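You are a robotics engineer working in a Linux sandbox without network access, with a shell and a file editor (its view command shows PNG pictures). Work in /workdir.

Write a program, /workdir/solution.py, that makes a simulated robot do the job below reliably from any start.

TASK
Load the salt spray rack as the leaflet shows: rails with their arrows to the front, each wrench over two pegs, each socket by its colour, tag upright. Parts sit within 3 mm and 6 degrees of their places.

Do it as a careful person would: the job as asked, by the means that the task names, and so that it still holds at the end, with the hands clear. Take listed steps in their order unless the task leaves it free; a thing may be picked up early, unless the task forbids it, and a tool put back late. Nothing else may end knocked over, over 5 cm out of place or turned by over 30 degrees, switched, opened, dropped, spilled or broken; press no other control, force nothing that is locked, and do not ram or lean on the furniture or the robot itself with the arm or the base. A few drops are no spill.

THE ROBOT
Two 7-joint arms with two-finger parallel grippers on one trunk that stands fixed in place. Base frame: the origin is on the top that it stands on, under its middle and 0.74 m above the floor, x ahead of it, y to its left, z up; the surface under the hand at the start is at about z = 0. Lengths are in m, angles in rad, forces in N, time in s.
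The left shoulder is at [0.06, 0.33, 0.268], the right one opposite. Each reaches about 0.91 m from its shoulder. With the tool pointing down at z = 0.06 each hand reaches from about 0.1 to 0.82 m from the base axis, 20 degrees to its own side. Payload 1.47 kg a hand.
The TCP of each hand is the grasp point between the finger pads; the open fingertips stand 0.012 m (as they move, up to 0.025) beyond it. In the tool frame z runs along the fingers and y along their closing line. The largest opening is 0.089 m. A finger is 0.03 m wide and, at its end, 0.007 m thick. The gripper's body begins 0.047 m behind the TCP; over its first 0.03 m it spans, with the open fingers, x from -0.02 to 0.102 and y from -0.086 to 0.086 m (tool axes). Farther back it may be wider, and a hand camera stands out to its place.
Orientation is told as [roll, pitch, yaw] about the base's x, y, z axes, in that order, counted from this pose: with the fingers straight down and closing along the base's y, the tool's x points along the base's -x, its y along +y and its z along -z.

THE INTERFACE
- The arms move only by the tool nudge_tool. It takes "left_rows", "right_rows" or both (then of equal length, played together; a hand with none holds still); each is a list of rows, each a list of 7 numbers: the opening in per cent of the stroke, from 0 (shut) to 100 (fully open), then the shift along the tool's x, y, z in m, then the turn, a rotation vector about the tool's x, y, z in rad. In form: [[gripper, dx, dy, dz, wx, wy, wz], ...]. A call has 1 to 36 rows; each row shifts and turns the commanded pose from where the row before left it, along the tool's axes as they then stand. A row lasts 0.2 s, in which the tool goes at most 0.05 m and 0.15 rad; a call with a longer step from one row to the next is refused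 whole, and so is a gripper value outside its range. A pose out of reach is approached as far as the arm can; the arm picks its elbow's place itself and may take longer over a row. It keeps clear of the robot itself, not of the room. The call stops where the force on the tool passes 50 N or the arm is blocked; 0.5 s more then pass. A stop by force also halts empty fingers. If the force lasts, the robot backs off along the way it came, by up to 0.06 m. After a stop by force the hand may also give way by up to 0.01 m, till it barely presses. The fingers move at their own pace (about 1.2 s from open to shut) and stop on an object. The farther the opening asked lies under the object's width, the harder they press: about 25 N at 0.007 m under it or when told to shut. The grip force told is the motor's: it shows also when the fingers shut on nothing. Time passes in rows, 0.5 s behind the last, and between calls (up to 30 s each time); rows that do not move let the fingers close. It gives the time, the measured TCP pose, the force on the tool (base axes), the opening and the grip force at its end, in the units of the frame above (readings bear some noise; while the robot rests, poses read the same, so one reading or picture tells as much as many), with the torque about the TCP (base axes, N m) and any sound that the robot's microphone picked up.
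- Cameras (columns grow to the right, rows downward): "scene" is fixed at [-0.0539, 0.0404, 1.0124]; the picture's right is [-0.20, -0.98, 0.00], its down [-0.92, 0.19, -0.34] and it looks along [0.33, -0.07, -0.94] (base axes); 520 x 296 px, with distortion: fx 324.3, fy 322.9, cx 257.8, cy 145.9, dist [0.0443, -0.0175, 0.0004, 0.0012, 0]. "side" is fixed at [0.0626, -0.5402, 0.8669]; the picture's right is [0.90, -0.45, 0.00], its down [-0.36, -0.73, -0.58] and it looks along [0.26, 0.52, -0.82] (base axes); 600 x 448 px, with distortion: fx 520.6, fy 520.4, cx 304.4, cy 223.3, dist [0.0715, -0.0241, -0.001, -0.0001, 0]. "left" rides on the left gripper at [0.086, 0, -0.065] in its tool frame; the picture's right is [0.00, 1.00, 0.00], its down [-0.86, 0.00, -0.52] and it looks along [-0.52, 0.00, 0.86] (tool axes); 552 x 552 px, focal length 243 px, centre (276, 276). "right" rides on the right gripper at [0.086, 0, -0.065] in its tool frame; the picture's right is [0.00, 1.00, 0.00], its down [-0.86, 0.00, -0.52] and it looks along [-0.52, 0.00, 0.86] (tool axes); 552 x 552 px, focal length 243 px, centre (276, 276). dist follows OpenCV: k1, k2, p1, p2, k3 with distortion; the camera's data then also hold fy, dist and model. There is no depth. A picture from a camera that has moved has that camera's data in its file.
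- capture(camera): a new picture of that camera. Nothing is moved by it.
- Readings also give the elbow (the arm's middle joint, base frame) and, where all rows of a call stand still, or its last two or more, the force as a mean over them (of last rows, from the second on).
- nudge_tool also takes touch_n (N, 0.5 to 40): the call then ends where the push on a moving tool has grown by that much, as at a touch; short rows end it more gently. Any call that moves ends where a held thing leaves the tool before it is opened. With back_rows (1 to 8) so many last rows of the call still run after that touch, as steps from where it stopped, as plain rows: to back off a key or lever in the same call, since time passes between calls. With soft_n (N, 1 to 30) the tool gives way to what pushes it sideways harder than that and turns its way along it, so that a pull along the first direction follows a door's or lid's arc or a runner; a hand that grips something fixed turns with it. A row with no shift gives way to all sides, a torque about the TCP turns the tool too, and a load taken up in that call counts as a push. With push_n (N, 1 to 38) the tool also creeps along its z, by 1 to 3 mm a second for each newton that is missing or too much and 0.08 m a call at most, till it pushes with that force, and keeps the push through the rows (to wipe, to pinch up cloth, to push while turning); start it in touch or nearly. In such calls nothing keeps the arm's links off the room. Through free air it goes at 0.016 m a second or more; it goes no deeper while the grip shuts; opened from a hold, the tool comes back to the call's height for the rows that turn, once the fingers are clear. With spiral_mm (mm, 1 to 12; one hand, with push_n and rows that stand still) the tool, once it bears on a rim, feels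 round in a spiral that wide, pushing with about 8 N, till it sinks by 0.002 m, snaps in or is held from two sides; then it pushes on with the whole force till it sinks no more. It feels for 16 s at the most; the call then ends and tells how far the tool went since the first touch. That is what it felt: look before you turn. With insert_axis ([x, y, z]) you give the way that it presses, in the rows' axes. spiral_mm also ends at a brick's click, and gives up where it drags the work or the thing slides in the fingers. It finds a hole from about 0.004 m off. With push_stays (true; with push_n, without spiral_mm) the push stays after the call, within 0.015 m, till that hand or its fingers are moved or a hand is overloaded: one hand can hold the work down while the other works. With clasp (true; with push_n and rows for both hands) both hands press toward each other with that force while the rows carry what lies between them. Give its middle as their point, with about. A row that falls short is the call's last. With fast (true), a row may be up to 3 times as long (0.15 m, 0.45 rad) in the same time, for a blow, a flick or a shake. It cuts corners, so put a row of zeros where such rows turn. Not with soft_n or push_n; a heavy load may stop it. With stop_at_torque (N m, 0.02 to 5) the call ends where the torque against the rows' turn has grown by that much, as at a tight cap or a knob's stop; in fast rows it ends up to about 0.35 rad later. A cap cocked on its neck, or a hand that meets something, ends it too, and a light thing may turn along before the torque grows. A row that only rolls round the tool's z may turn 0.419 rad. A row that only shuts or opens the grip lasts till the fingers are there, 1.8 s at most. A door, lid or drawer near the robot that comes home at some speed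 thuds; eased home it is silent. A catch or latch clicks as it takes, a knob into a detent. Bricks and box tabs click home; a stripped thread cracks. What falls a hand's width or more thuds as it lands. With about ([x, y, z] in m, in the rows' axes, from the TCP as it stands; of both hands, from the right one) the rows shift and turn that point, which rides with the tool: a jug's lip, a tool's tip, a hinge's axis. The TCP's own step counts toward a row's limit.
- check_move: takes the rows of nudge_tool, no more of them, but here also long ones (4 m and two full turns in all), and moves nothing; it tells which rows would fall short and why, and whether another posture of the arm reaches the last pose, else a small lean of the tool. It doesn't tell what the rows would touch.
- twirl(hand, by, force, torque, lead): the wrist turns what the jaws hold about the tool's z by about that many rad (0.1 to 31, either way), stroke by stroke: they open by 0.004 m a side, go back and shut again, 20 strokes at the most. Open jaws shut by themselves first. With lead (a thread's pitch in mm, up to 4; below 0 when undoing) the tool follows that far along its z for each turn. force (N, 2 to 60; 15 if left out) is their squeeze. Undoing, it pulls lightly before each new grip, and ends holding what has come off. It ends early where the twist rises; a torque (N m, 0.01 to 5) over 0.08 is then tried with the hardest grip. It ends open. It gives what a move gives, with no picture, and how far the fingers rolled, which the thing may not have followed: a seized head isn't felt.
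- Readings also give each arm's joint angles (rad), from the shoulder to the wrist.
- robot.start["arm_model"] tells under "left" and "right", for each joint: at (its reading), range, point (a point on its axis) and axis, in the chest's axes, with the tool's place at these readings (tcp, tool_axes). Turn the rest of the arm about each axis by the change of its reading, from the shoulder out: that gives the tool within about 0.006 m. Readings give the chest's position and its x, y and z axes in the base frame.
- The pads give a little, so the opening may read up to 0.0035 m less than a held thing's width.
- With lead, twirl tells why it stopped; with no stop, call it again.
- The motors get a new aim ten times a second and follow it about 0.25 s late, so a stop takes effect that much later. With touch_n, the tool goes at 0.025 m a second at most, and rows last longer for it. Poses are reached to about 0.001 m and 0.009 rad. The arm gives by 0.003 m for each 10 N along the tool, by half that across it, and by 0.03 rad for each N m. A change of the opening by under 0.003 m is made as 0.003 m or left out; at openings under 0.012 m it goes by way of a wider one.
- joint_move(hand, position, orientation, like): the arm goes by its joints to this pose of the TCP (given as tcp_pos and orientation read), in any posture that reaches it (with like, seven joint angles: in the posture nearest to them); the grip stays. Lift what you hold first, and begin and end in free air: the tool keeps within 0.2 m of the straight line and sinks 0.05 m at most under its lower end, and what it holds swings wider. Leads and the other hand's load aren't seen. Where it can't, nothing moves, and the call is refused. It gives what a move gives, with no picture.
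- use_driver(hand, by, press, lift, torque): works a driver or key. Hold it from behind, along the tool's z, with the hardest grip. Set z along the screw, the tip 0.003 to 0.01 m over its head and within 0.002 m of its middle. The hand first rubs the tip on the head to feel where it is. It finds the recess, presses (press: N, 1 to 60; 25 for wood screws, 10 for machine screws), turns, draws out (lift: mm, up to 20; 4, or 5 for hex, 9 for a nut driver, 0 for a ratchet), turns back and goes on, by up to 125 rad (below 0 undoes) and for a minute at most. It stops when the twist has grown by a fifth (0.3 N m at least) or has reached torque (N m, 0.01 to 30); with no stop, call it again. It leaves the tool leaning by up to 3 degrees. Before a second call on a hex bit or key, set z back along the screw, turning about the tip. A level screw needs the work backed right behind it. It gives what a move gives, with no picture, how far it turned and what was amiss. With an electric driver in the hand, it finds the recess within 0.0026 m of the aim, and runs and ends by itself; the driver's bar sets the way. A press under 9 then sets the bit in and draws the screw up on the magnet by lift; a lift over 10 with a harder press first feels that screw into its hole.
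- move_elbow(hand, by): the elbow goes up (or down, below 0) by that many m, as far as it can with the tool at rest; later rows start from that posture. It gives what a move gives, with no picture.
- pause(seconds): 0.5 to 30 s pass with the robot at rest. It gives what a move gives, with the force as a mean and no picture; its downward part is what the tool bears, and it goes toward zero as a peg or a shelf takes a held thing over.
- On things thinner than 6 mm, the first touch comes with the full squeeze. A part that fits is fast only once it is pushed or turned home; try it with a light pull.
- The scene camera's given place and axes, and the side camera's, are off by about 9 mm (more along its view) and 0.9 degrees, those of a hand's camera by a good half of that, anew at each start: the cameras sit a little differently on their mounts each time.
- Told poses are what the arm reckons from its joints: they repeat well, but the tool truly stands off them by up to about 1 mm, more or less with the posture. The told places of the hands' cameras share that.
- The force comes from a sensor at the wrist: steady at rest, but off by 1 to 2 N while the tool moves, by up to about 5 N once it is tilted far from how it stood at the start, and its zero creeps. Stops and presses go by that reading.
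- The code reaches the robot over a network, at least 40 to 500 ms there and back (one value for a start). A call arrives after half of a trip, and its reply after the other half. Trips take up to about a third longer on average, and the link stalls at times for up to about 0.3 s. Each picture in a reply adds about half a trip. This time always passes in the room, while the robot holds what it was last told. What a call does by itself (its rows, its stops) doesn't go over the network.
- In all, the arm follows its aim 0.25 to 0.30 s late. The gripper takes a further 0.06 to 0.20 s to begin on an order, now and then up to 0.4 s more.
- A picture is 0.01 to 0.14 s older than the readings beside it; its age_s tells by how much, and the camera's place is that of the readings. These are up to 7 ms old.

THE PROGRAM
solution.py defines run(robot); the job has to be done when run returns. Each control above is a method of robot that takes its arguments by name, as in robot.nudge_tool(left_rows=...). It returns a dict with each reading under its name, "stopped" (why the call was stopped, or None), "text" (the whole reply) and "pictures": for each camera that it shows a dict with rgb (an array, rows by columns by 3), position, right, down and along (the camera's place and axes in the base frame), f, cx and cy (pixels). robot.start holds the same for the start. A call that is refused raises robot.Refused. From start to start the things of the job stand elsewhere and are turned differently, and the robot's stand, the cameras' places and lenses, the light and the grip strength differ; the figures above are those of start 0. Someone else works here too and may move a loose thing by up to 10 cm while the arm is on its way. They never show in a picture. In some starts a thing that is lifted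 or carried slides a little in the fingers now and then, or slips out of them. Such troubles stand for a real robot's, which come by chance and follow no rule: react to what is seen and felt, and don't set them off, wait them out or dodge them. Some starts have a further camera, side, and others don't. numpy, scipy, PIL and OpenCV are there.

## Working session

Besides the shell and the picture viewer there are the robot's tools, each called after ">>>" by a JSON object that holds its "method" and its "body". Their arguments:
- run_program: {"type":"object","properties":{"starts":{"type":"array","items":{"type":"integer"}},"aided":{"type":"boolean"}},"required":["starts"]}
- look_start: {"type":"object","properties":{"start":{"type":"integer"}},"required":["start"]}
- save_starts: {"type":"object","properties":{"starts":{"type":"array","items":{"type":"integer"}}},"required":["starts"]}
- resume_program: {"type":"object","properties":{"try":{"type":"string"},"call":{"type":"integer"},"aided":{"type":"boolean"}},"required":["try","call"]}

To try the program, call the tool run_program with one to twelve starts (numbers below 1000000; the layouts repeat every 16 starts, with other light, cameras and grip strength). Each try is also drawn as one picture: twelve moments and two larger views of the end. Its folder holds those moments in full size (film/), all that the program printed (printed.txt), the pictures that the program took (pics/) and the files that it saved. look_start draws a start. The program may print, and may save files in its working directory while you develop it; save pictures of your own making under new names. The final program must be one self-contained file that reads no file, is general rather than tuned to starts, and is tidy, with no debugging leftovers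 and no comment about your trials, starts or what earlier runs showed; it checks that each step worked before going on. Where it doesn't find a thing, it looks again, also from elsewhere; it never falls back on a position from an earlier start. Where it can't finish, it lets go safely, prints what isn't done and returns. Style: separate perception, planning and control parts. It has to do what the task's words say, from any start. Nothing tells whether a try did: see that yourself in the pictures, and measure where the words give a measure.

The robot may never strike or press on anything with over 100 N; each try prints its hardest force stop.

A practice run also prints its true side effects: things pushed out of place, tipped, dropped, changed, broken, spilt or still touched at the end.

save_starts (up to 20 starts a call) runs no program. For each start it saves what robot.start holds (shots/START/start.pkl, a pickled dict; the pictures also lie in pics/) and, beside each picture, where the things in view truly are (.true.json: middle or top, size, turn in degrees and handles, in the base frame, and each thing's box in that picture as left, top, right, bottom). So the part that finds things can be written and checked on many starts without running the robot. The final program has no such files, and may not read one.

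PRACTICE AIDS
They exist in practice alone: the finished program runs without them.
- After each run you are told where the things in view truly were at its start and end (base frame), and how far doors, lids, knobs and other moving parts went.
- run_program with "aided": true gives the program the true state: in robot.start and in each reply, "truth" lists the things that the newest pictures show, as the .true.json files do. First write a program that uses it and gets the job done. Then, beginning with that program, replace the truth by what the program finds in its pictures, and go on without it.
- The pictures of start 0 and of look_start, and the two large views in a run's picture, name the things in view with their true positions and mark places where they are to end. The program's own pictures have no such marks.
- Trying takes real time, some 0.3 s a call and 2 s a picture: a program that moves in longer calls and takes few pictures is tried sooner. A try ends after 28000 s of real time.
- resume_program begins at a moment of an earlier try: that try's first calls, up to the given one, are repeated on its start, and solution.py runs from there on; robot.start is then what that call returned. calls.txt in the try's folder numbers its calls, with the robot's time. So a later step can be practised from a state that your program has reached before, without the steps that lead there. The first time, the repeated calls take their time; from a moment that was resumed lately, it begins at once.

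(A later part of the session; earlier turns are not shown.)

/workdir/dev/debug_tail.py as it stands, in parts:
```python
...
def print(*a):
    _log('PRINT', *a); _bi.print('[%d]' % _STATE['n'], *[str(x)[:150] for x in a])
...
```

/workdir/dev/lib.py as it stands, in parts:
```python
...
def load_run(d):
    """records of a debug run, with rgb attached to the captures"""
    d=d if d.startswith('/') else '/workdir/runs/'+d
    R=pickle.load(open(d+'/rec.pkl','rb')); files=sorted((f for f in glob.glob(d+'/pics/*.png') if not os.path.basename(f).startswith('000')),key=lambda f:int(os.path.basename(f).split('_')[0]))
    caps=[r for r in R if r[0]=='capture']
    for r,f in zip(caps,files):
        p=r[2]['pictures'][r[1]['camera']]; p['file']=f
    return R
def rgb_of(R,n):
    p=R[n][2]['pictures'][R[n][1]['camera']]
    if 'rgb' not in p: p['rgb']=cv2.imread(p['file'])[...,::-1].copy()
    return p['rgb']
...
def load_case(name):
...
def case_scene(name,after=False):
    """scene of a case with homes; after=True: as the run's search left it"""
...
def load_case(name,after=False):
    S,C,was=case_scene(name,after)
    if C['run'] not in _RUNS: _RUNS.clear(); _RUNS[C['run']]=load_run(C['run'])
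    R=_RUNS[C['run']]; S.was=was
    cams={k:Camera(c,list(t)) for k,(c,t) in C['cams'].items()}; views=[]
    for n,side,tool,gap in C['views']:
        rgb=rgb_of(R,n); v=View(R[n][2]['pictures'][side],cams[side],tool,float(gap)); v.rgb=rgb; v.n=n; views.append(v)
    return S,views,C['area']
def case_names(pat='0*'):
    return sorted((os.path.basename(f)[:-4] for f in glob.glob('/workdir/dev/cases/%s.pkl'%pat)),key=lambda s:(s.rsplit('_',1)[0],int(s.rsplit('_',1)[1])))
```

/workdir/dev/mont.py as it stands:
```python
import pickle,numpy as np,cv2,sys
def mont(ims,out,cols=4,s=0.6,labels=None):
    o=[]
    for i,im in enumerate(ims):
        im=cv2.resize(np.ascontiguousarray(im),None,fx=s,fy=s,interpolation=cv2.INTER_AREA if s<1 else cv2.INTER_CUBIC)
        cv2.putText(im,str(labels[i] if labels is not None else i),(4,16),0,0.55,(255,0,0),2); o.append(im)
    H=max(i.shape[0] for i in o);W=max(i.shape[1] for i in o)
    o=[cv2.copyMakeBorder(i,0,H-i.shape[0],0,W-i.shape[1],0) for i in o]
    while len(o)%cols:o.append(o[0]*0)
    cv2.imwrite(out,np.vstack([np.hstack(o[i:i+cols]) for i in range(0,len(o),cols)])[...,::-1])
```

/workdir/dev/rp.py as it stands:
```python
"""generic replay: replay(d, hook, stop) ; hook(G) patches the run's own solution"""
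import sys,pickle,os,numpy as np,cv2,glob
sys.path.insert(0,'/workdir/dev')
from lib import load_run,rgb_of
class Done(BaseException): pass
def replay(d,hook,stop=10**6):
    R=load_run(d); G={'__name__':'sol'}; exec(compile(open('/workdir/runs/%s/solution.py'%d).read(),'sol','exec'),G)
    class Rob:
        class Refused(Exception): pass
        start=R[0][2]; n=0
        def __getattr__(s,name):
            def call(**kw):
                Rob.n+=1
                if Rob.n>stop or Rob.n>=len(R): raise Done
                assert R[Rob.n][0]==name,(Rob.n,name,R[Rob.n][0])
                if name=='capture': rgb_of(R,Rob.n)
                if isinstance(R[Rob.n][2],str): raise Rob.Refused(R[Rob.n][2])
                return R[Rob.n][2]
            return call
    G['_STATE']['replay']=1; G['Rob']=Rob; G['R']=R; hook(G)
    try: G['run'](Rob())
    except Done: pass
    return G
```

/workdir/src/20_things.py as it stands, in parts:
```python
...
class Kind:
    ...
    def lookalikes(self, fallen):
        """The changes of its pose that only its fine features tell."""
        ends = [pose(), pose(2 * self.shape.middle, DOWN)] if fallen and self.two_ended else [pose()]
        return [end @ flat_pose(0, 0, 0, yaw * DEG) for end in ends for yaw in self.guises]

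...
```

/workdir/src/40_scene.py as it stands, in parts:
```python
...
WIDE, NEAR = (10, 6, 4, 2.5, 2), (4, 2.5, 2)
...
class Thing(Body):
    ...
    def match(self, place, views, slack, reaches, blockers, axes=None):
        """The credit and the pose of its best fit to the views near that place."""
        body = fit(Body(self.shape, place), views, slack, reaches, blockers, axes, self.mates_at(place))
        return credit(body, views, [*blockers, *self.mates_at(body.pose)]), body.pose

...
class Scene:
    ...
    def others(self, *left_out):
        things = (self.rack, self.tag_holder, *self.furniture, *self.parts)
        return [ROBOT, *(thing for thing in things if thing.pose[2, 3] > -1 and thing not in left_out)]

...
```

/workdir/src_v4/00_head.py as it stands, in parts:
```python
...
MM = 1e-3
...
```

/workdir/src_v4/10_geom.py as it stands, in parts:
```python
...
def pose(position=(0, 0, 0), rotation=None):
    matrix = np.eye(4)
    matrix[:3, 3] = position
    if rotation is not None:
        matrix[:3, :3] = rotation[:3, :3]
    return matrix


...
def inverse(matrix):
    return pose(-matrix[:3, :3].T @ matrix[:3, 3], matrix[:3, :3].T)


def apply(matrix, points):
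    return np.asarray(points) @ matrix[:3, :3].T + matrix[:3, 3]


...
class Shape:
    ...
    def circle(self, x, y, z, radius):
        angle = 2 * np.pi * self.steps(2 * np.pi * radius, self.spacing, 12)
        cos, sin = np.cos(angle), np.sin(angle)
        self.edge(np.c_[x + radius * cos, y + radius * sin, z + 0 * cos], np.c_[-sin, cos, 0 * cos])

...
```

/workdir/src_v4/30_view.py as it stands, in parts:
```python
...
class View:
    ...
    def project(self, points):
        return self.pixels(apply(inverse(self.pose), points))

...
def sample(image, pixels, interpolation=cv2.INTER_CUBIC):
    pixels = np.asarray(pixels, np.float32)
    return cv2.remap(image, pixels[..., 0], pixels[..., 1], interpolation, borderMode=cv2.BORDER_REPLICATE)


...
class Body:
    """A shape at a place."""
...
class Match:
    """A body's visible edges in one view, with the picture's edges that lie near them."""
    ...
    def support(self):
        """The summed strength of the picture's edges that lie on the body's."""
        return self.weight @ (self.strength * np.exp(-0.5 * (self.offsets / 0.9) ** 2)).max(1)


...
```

```bash
cd /workdir/dev; for s in 70 74 75 60 61; do python3 cases.py 019_start$s; done; sed -n '/^\[254 /,/^\[283 /p' ../runs/019_start70/log.txt | cut -c1-150; cat > q.py <<'E'
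from lib import *
ims=[];lab=[]
def caps(R,a,b): return [n for n in range(a,b) if R[n][0]=='capture']
R=load_run('019_start70')
for n in (caps(R,255,262)[-1],caps(R,276,283)[-1]): ims.append(rgb_of(R,n)[150:450,130:430]); lab.append('70 %d'%n)
R=load_run('019_start74')
for n in caps(R,172,177)+caps(R,183,186): ims.append(rgb_of(R,n)[150:450,130:430]); lab.append('74 %d'%n)
R=load_run('019_start60')
for n in caps(R,267,272)+caps(R,326,330)+caps(R,366,372): ims.append(rgb_of(R,n)[150:450,130:430]); lab.append('60 %d'%n)
mont(ims,'/workdir/v/a.png',4,1.1,lab)
E
OMP_NUM_THREADS=1 python3 q.py
```

```text
[254 675.8]    match tube 0.84 3 [-0.13  0.07 -0.17 -0.08  0.18  0.01]
[254 675.8] plan tube 1 final w30 cost 0.38 gap 43 lean 0/0 tw -1.5/-1.7 [0.114, 0.014, 0.071]
[256 679.4]    match tube 0.74 3 [ 0.74 -0.06 -0.39  0.04  0.05 -0.09]
[258 683.7]    path left  err [-0.48  0.26  0.29 -0.01  0.19 -0.04] gap 42.9
[260 685.2]    match tube 0.00 2 [0. 0. 0. 0. 0. 0.]
[261 686.6] PRINT the fingers did not close on the tube
[268 701.2] search [('tube', ([114, 14, 38], [0.0, 0.0, 1.0], 'R', np.float64(0.85)))]
[272 715.5] search [('tube', ([114, 14, 37], [0.0, 0.0, 1.0], 'R', np.float64(0.79)))]
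[272 715.5] plan tube 1 final w30 cost 0.51 gap 43 lean 0/0 tw -1.7/-1.7 [0.114, 0.015, 0.071]
[275 735.8]    match tube 0.84 3 [ 0.02  0.19 -0.13 -0.04  0.17 -0.09]
[275 735.8] plan tube 1 final w30 cost 0.43 gap 43 lean 0/0 tw -1.7/-1.7 [0.114, 0.015, 0.07]
[277 739.5]    match tube 0.68 3 [ 0.5  -0.07 -0.21  0.02  0.01 -0.03]
[279 743.7]    path left  err [-0.3  -0.07 -0.45 -0.13 -0.18 -0.15] gap 42.9
[281 745.0]    match tube 0.00 2 [0. 0. 0. 0. 0. 0.]
[282 746.4] PRINT the fingers did not close on the tube
[289 760.4] search [('tube', ([114, 14, 38], [0.0, 0.0, 1.0], 'R', np.float64(0.86)))]
[293 778.5] search [('tube', ([114, 14, 38], [0.0, 0.0, 1.0], 'R', np.float64(0.82)))]
[293 778.5] plan tube 1 final w30 cost 0.61 gap 43 lean 0/0 tw -1.2/-1.7 [0.114, 0.014, 0.071]
[296 801.4]    match tube 0.82 3 [ 0.06 -0.13 -0.15 -0.13  0.15  0.07]
[296 801.4] plan tube 1 final w30 cost 0.42 gap 43 lean 0/0 tw -1.2/-1.4 [0.114, 0.014, 0.071]
[298 805.1]    match tube 0.71 3 [ 0.64  0.23 -0.18 -0.12 -0.15  0.28]
[300 809.4]    path left  err [ 0.46 -0.4   0.3  -0.1   0.02 -0.04] gap 42.9
[302 810.8]    match tube 0.46 2 [-0.08  0.2   0.    0.    0.   -0.  ]
[302 810.8] picked tube gap 30.0 [ -0.02   0.09  70.97 -46.07 173.85   0.1 ]
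[306 818.2]    hold True [-0.    0.2  -0.01 -0.    0.    0.  ] 0.70
[306 818.2]    match rack 0.73 3 [-0.16  0.57 -0.73 -0.08 -0.05 -0.01]
[308 822.2]    hold True [-0.44 -0.12 -0.25  0.   -0.19  0.  ] 0.76
[308 822.2]    match rack 0.70 3 [-0.11  0.07 -0.46 -0.07  0.    0.04]
[309 827.1]    path left STOP err [ 0.28 -0.07  4.21  0.06 -0.26  0.11] gap 30.0
[309 827.1]    lower left 0.2
[313 831.8]    match rack 0.75 3 [ 0.14 -0.09 -0.52 -0.06  0.07  0.  ]
[313 831.8]    match tube 0.81 3 [ 0.18 -0.15  0.08 -0.15  0.07  0.  ]
[313 831.8] let go tube [  0.13   0.2    0.08  -0.2   -0.04 120.  ]
[313 831.8] plan funnel 1 final w56 cost 0.40 gap 69 lean 1/0 tw -1.1/-0.1 [0.435, 0.334, 0.051]
[316 837.3]    match funnel 0.79 3 [ 0.22  0.96  0.32  0.23  0.07 -0.38]
[316 837.3] plan funnel 1 final w56 cost 0.16 gap 69 lean 0/0 tw -1.1/-0.1 [0.435, 0.335, 0.051]
[318 840.9]    match funnel 0.78 3 [ 0.1  -0.06  0.17  0.14 -0.08 -0.1 ]
[320 845.2]    path left  err [-0.15 -0.43 -0.62  0.2   0.02  0.08] gap 68.7
[322 847.2]    match funnel 0.73 2 [-0.37 -0.33 -0.02  0.03 -0.02 -0.01]
[322 847.2] picked funnel gap 54.9 [  -0.15    0.42   51.11 -156.01   89.71    0.2 ]
[325 852.2] DROP funnel lift 60 [435. 334. 110.]
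[327 855.5] DROPPED funnel
[337 874.1] search [('funnel', ([478, 328, 19], [0.87, -0.13, 0.47], 'R', np.float64(0.69)))]
[337 874.1] plan funnel 1 final w56 cost 2.28 gap 69 lean 32/30 tw -0.1/0.2 [0.499, 0.325, 0.037]
[340 889.1]    match funnel 0.84 3 [-0.09 -0.13 -0.27 -0.02 -0.12  0.1 ]
[340 889.1] plan funnel 1 final w56 cost 1.93 gap 69 lean 32/30 tw -0.1/0.2 [0.499, 0.325, 0.037]
[342 892.7]    match funnel 0.81 3 [ 0.04  0.24  0.    0.    0.02 -0.7 ]
[344 897.0]    path left  err [ 0.65 -0.46 -0.71  0.11 -0.05 -0.36] gap 69.6
[346 899.0]    match funnel 0.74 2 [-0.47 -0.02 -0.27  0.01  0.03 -0.09]
[346 899.0] picked funnel gap 55.5 [ -21.32   -0.12   46.62 -110.64  109.89  -29.41]
[350 906.6]    hold True [-0.    0.11 -0.01 -0.   -0.   -0.03] 0.63
[350 906.6]    match rack 0.65 3 [-0.51  0.64 -0.58  0.14  0.05 -0.13]
[352 910.5]    hold True [ 1.    0.43 -0.93 -0.    0.7  -0.01] 0.81
[352 910.5]    match rack 0.66 3 [-0.02  0.1  -0.41  0.06  0.1   0.01]
[353 916.0]    path left STOP err [ 0.81  0.23  3.96 -0.17  0.18  0.31] gap 55.5
[353 916.0]    lower left -0.0
[357 920.5]    match rack 0.61 3 [ 0.26  0.06 -0.78 -0.06  0.06  0.11]
[357 920.5]    match funnel 0.84 3 [-0.07  0.07  0.03  0.13  0.2  -0.01]
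[357 920.5] let go funnel [ -0.01   0.16   0.03   0.06   0.32 149.99]
[358 927.0] PRINT Not done: left rail, right rail, blue wrench, gold wrench, black wrench, silver wrench, gold socket, blue socket
[358 927.0] cpu 248
```

View /workdir/v/a.png

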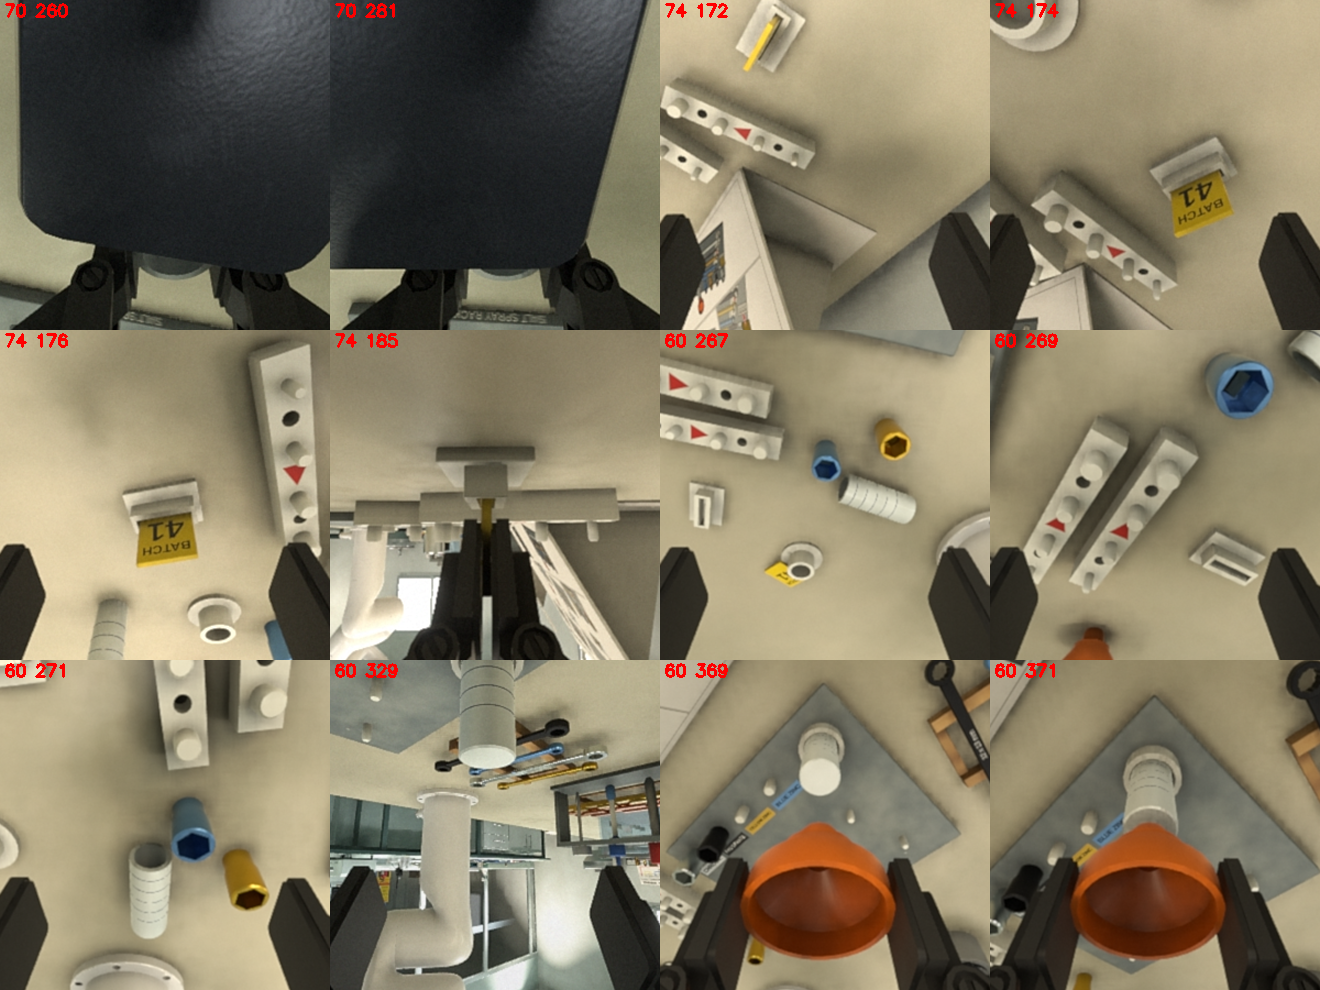

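```bash
cd /workdir/dev; cat > e6.py <<'E'
from lib import *
def evid(b,views,bl,t):
    ms=[Match(b,v,2,bl) for v in views]; return sum(m.support()-t*m.weight.sum() for m in ms if m.size)
for name in case_names(sys.argv[1]):
    S,C,was=case_scene(name,True)
    if not any(p.kind.two_ended and not p.lost for p in was): continue
    S,views,area=load_case(name,True)
    for p in S.was:
        if p.lost or not p.kind.two_ended: continue
        bl=S.others(p,*p.mates); n=len(p.kind.guises); F=[p.match(p.pose@c,views,p.slack,NEAR,bl) for c in p.kind.lookalikes(True)]
        bl2=bl+list(p.mates)
        E=np.array([[s]+[evid(Body(p.shape,q),views,bl2,t) for t in (0.15,0.3)] for s,q in F]); d=E[:n].max(0)-E[n:].max(0)
        print(name[4:],len(views),p.kind.name,(p.middle/MM).round().astype(int),p.pose[:3,2].round(1)+0,'cr %.2f'%E[:n,0].max(),'d %.3f %.1f %.1f'%tuple(d),flush=True)
E
(OMP_NUM_THREADS=1 python3 e6.py '019_start[67][04]*' > o1.txt & OMP_NUM_THREADS=1 python3 e6.py '019_start[67][15]*' > o2.txt; wait); cat o1.txt o2.txt
```

```text
start60_58 3 silver socket [181 206  20] [0. 0. 1.] cr 0.58 d 0.091 33.3 28.5
start60_62 5 silver socket [181 206  19] [0. 0. 1.] cr 0.57 d 0.112 66.2 56.5
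start60_107 3 black socket [286 188  19] [0. 0. 1.] cr 0.61 d 0.181 82.2 74.6
start60_111 5 black socket [286 188  19] [0. 0. 1.] cr 0.68 d 0.281 169.1 156.2
start60_158 3 tag [327 346   4] [-0.9  0.5  0. ] cr 0.70 d 0.059 22.6 22.5
start60_162 5 tag [328 346   5] [-0.9  0.5  0. ] cr 0.68 d 0.060 40.7 40.4
start60_182 3 tag [317 387   4] [-0.9  0.5  0. ] cr 0.70 d 0.061 23.2 23.1
start60_187 5 tag [317 387   5] [-0.9  0.5  0. ] cr 0.71 d 0.062 42.0 41.8
start60_201 3 tag [296 424   3] [-0.9  0.5  0. ] cr 0.61 d 0.067 24.7 24.5
start60_206 5 tag [297 424   5] [-0.9  0.5  0. ] cr 0.69 d 0.061 43.2 42.9
start60_220 3 tag [324 398   5] [-0.9  0.5  0. ] cr 0.75 d 0.063 22.9 23.1
start60_224 5 tag [324 398   5] [-0.9  0.5  0. ] cr 0.72 d 0.058 39.5 39.6
start60_238 3 tag [296 427   5] [-0.9  0.5  0. ] cr 0.72 d 0.059 23.9 23.7
start60_243 5 tag [296 427   5] [-0.9  0.5  0. ] cr 0.70 d 0.057 39.2 38.9
start60_267 3 tube [225 278  15] [-1.   0.2  0. ] cr 0.78 d 0.047 -25.2 -15.4
start60_271 5 tube [225 278  15] [-1.   0.2  0. ] cr 0.76 d 0.029 -60.9 -41.4
start60_284 3 tube [198 293  15] [-1.   0.2  0. ] cr 0.75 d 0.031 -29.0 -19.2
start60_288 5 tube [197 294  14] [-1.   0.2  0. ] cr 0.76 d 0.007 -77.1 -56.9
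start70_59 3 silver socket [266 255  12] [ 0.4 -0.9  0. ] cr 0.58 d 0.096 23.2 23.1
start70_64 5 silver socket [267 256  11] [ 0.4 -0.9  0. ] cr 0.56 d 0.112 53.3 52.6
start70_79 3 silver socket [263 267  12] [ 0.3 -0.9  0. ] cr 0.52 d 0.062 17.3 14.3
start70_83 5 silver socket [263 268  12] [ 0.3 -1.   0. ] cr 0.51 d 0.080 38.0 34.1
start70_148 3 black socket [244  86  19] [0. 0. 1.] cr 0.66 d 0.180 86.7 78.5
start70_152 5 black socket [244  86  19] [0. 0. 1.] cr 0.76 d 0.339 190.8 178.3
start70_197 3 tag [509 229  22] [0. 0. 1.] cr 0.72 d 0.002 1.8 1.4
start70_201 5 tag [509 229  22] [0. 0. 1.] cr 0.66 d -0.001 5.2 3.5
start70_247 3 tube [114  14  38] [0. 0. 1.] cr 0.85 d 0.027 83.9 67.6
start70_251 5 tube [114  14  38] [0. 0. 1.] cr 0.79 d 0.046 117.5 94.5
start70_268 3 tube [114  14  38] [0. 0. 1.] cr 0.85 d 0.021 83.4 66.7
start70_272 5 tube [114  14  37] [0. 0. 1.] cr 0.79 d 0.043 109.3 87.5
start70_289 3 tube [114  14  38] [0. 0. 1.] cr 0.86 d 0.022 83.8 67.2
start70_293 5 tube [114  14  38] [0. 0. 1.] cr 0.82 d 0.040 127.7 102.9
start74_58 3 silver socket [106 233  19] [0. 0. 1.] cr 0.52 d 0.079 26.5 22.3
start74_62 5 silver socket [106 233  19] [0. 0. 1.] cr 0.51 d 0.108 63.3 54.6
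start74_76 3 silver socket [ 44 183  18] [0. 0. 1.] cr 0.51 d 0.084 28.8 24.2
start74_80 5 silver socket [ 45 182  19] [0. 0. 1.] cr 0.54 d 0.102 61.3 52.6
start74_124 3 black socket [289 294  18] [0. 0. 1.] cr 0.64 d 0.194 61.1 55.6
start74_128 5 black socket [289 294  19] [0. 0. 1.] cr 0.68 d 0.274 156.5 145.5
start74_172 3 tag [452 430  28] [ 0.  0. -1.] cr 0.70 d 0.023 -5.9 -3.1
start74_176 5 tag [452 430  29] [ 0.  0. -1.] cr 0.73 d 0.037 -18.3 -9.4
start74_212 3 tag [609 471  17] [0.7 0.7 0. ] cr 0.66 d 0.002 1.9 1.5
start74_216 5 tag [609 471  18] [-0.7 -0.7  0. ] cr 0.66 d 0.001 -1.0 -0.5
start74_230 3 tag [644 494  18] [-0.7 -0.7  0. ] cr 0.74 d 0.021 5.6 6.0
start74_234 5 tag [644 494  18] [-0.7 -0.7  0. ] cr 0.68 d 0.015 7.5 8.1
start74_247 3 tag [644 493  17] [0.7 0.7 0. ] cr 0.68 d 0.010 3.9 3.7
start74_251 5 tag [644 492  17] [0.7 0.7 0. ] cr 0.64 d 0.001 2.1 1.7
start74_275 3 tube [336 514  37] [0. 0. 1.] cr 0.84 d 0.039 83.2 67.0
start74_279 5 tube [336 514  38] [0. 0. 1.] cr 0.78 d 0.042 134.3 107.0
start74_300 3 tube [336 513  37] [0. 0. 1.] cr 0.81 d 0.043 84.0 67.5
start74_304 5 tube [336 513  38] [0. 0. 1.] cr 0.77 d 0.053 140.5 112.9
start61_57 3 silver socket [192 134  13] [0.1 1.  0. ] cr 0.57 d 0.126 26.9 28.3
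start61_61 5 silver socket [192 134  12] [0.1 1.  0. ] cr 0.51 d 0.105 42.3 43.9
start61_75 3 silver socket [185  97  12] [0.2 1.  0. ] cr 0.49 d 0.061 17.6 16.4
start61_79 5 silver socket [185  97  12] [0.2 1.  0. ] cr 0.49 d 0.083 38.5 37.1
start61_93 3 silver socket [167  63  10] [0.1 1.  0. ] cr 0.52 d 0.049 13.3 12.6
start61_97 5 silver socket [167  63  10] [0.2 1.  0. ] cr 0.47 d 0.069 31.5 29.8
start61_111 3 silver socket [159  28  12] [0.2 1.  0. ] cr 0.51 d 0.066 23.1 20.0
start61_115 5 silver socket [159  28  12] [0.2 1.  0. ] cr 0.51 d 0.094 46.6 43.5
start61_129 3 silver socket [169  66  12] [0.2 1.  0. ] cr 0.57 d 0.146 31.2 32.9
start61_133 5 silver socket [169  66  12] [0.2 1.  0. ] cr 0.53 d 0.114 44.7 46.7
start61_159 3 black socket [280  53  19] [0. 0. 1.] cr 0.64 d 0.199 60.4 54.5
start61_163 5 black socket [280  53  19] [0. 0. 1.] cr 0.64 d 0.233 122.1 112.4
start61_208 3 tag [388 242   2] [-0.9 -0.5  0. ] cr 0.72 d 0.051 18.4 18.4
start61_212 5 tag [388 242   2] [-0.9 -0.5  0. ] cr 0.75 d 0.055 30.8 30.9
start61_228 3 tag [409 279   2] [-0.9 -0.5  0. ] cr 0.74 d 0.061 22.0 22.2
start61_232 5 tag [409 279   2] [-0.9 -0.5  0. ] cr 0.75 d 0.059 34.9 35.2
start61_246 3 tag [447 289   2] [-0.9 -0.5  0. ] cr 0.75 d 0.060 20.6 20.8
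start61_250 5 tag [447 289   2] [-0.9 -0.5  0. ] cr 0.76 d 0.056 33.0 33.2
start61_264 3 tag [487 296   2] [-0.9 -0.5  0. ] cr 0.74 d 0.060 21.0 21.1
start61_268 5 tag [487 296   2] [-0.9 -0.5  0. ] cr 0.76 d 0.059 33.8 34.0
start61_284 3 tag [526 305   2] [-0.9 -0.5  0. ] cr 0.76 d 0.062 22.5 22.7
start61_288 5 tag [526 305   2] [-0.9 -0.5  0. ] cr 0.76 d 0.058 33.9 34.2
start61_310 2 tube [-16 120  15] [0.9 0.4 0. ] cr 0.77 d 0.001 4.2 3.3
start61_312 3 tube [-16 120  15] [-0.9 -0.4  0. ] cr 0.77 d 0.031 -9.7 -5.2
start61_318 3 silver socket [175  64  12] [-0.2 -1.   0. ] cr 0.43 d 0.015 3.9 3.5
start61_322 5 silver socket [169  65  12] [0.2 1.  0. ] cr 0.50 d 0.120 50.2 50.5
start61_339 2 tube [ 23 128  14] [0.9 0.3 0. ] cr 0.78 d 0.009 -23.1 -17.0
start61_341 3 tube [ 24 128  14] [0.9 0.3 0. ] cr 0.79 d 0.017 -32.3 -23.2
start61_354 1 tube [ 62 116  15] [0.9 0.3 0. ] cr 0.75 d 0.013 -10.6 -7.6
start61_358 3 tube [ 62 116  14] [-0.9 -0.3  0. ] cr 0.73 d 0.050 25.1 23.3
start75_60 3 silver socket [197 239  19] [0. 0. 1.] cr 0.69 d 0.094 35.5 30.8
start75_64 5 silver socket [197 239  19] [0. 0. 1.] cr 0.66 d 0.127 65.0 57.9
start75_109 3 black socket [341 192  19] [0. 0. 1.] cr 0.73 d 0.280 85.4 77.7
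start75_113 5 black socket [341 192  19] [0. 0. 1.] cr 0.76 d 0.331 176.0 164.1
start75_159 3 tag [478 330   2] [1. 0. 0.] cr 0.80 d 0.066 26.8 26.4
start75_163 5 tag [479 330   2] [1. 0. 0.] cr 0.79 d 0.068 34.9 34.9
start75_175 3 tag [478 330   1] [1. 0. 0.] cr 0.78 d 0.101 31.5 31.3
start75_179 5 tag [479 330   2] [1. 0. 0.] cr 0.77 d 0.083 25.9 28.5
start75_216 3 tag [219 -88   2] [ 0.7 -0.7  0. ] cr 0.78 d 0.075 27.9 27.7
start75_220 5 tag [219 -88   2] [ 0.7 -0.7  0. ] cr 0.79 d 0.073 44.0 43.9
start75_236 3 tag [ 238 -124    1] [ 0.7 -0.7  0. ] cr 0.81 d 0.072 29.4 29.0
start75_240 5 tag [ 238 -124    2] [ 0.7 -0.7  0. ] cr 0.80 d 0.070 45.6 45.2
start75_264 3 tube [387 419  15] [0.1 1.  0. ] cr 0.79 d 0.016 -26.8 -19.2
start75_268 5 tube [386 419  15] [0.1 1.  0. ] cr 0.80 d 0.031 -16.4 -8.2
start75_282 3 tube [388 461  14] [0.1 1.  0. ] cr 0.82 d 0.006 -14.1 -10.6
start75_286 5 tube [388 461  14] [0.1 1.  0. ] cr 0.81 d 0.034 4.7 8.3
start75_300 3 tube [389 424  14] [0.1 1.  0. ] cr 0.83 d 0.005 23.3 18.5
start75_304 5 tube [389 424  15] [0.1 1.  0. ] cr 0.82 d 0.032 39.3 34.7
start75_318 3 tube [389 467  14] [0. 1. 0.] cr 0.82 d 0.007 -13.0 -9.5
start75_322 5 tube [390 467  14] [0. 1. 0.] cr 0.81 d 0.038 6.8 10.4
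```

```bash
cd /workdir/dev; cat > q.py <<'E'
from lib import *
ims=[];lab=[]
for name in ('019_start75_268','019_start75_322','019_start61_312','019_start61_341','019_start61_358','019_start60_288','019_start74_234'):
    S,views,area=load_case(name,True); p=[p for p in S.was if not p.lost][-1]
    for v in views:
        c=np.clip(v.project(p.middle),70,482).astype(int); im=v.rgb[c[1]-65:c[1]+65,c[0]-65:c[0]+65].copy(); im=cv2.resize(im,None,fx=1.6,fy=1.6,interpolation=cv2.INTER_CUBIC)
        u=(v.project(apply(p.pose,2*p.shape.middle*1.12))-c+65)*1.6; cv2.circle(im,(int(u[0]),int(u[1])),3,(255,0,0),-1); ims.append(im); lab.append('%s %d'%(name[9:11],v.n))
mont(ims,'/workdir/v/a.png',6,1,lab)
E
OMP_NUM_THREADS=1 python3 q.py
```

```text
(no output)
```

View /workdir/v/a.png

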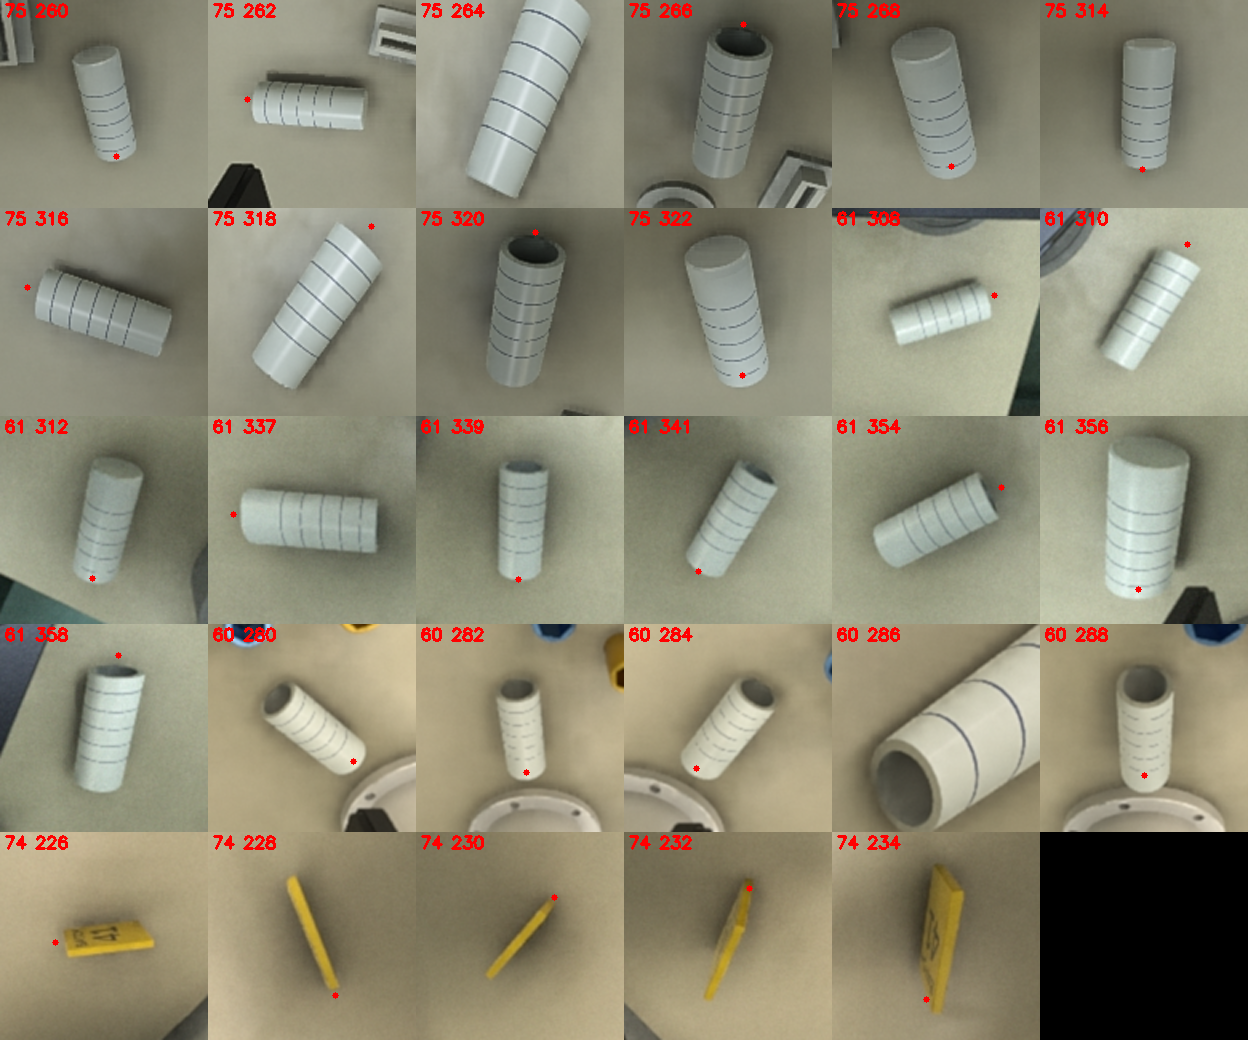

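```bash
cd /workdir/dev; cat > q.py <<'E'
from lib import *
from scipy.signal import find_peaks
for name,flip in (('019_start75_268',0),('019_start75_322',0),('019_start70_251',0),('019_start74_279',0)):
    S,views,area=load_case(name,True); p=[p for p in S.was if not p.lost][-1]
    for v in views:
        eye=apply(inverse(p.pose),v.eye); a=np.arctan2(eye[1],eye[0])+np.linspace(-.6,.6,15); z=np.arange(2,74,0.25)
        P=np.stack(np.broadcast_arrays(15*np.cos(a)[:,None],15*np.sin(a)[:,None],z[None]),-1)*MM
        L=sample(v.rgb.astype('f4'),v.project(apply(p.pose,P))).mean((0,2)); k,_=find_peaks(-L,prominence=5); print(name[9:],v.n,z[k])
E
OMP_NUM_THREADS=1 python3 q.py
```

```text
75_268 260 [22.   25.75 33.   44.25 48.5  55.   66.25]
75_268 262 [22.   33.25 44.5  55.5  59.   66.25 70.25]
75_268 264 [22.25 24.25 33.25 35.25 44.25 53.25 55.25 64.25 66.25]
75_268 266 [22.   33.   44.   55.25 63.   66.25]
75_268 268 [22.   33.   44.   47.5  55.25 59.   66.25]
75_322 314 [22.25 25.5  33.5  36.75 44.25 55.5  59.   66.5 ]
75_322 316 [22.25 33.25 44.25 47.25 55.25 58.25 66.25 69.  ]
75_322 318 [22.25 24.75 33.25 35.75 44.25 46.75 55.25 59.   66.25]
75_322 320 [21.5  32.75 44.   52.   55.25 66.25]
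75_322 322 [22.75 34.   44.75 48.25 55.75 59.5  66.75]
70_251 243 [43.75 66.  ]
70_251 245 [55.25 66.  ]
70_251 247 []
70_251 249 [32.5  43.75 54.75 65.75]
70_251 251 [21.5  32.5  43.5  54.75 65.75]
74_279 271 [21.5  32.75 43.75 55.   66.  ]
74_279 273 []
74_279 275 [65.25]
74_279 277 [22.25 33.25 44.25 55.25 66.25]
74_279 279 [21.   43.25 54.5  65.5 ]
```

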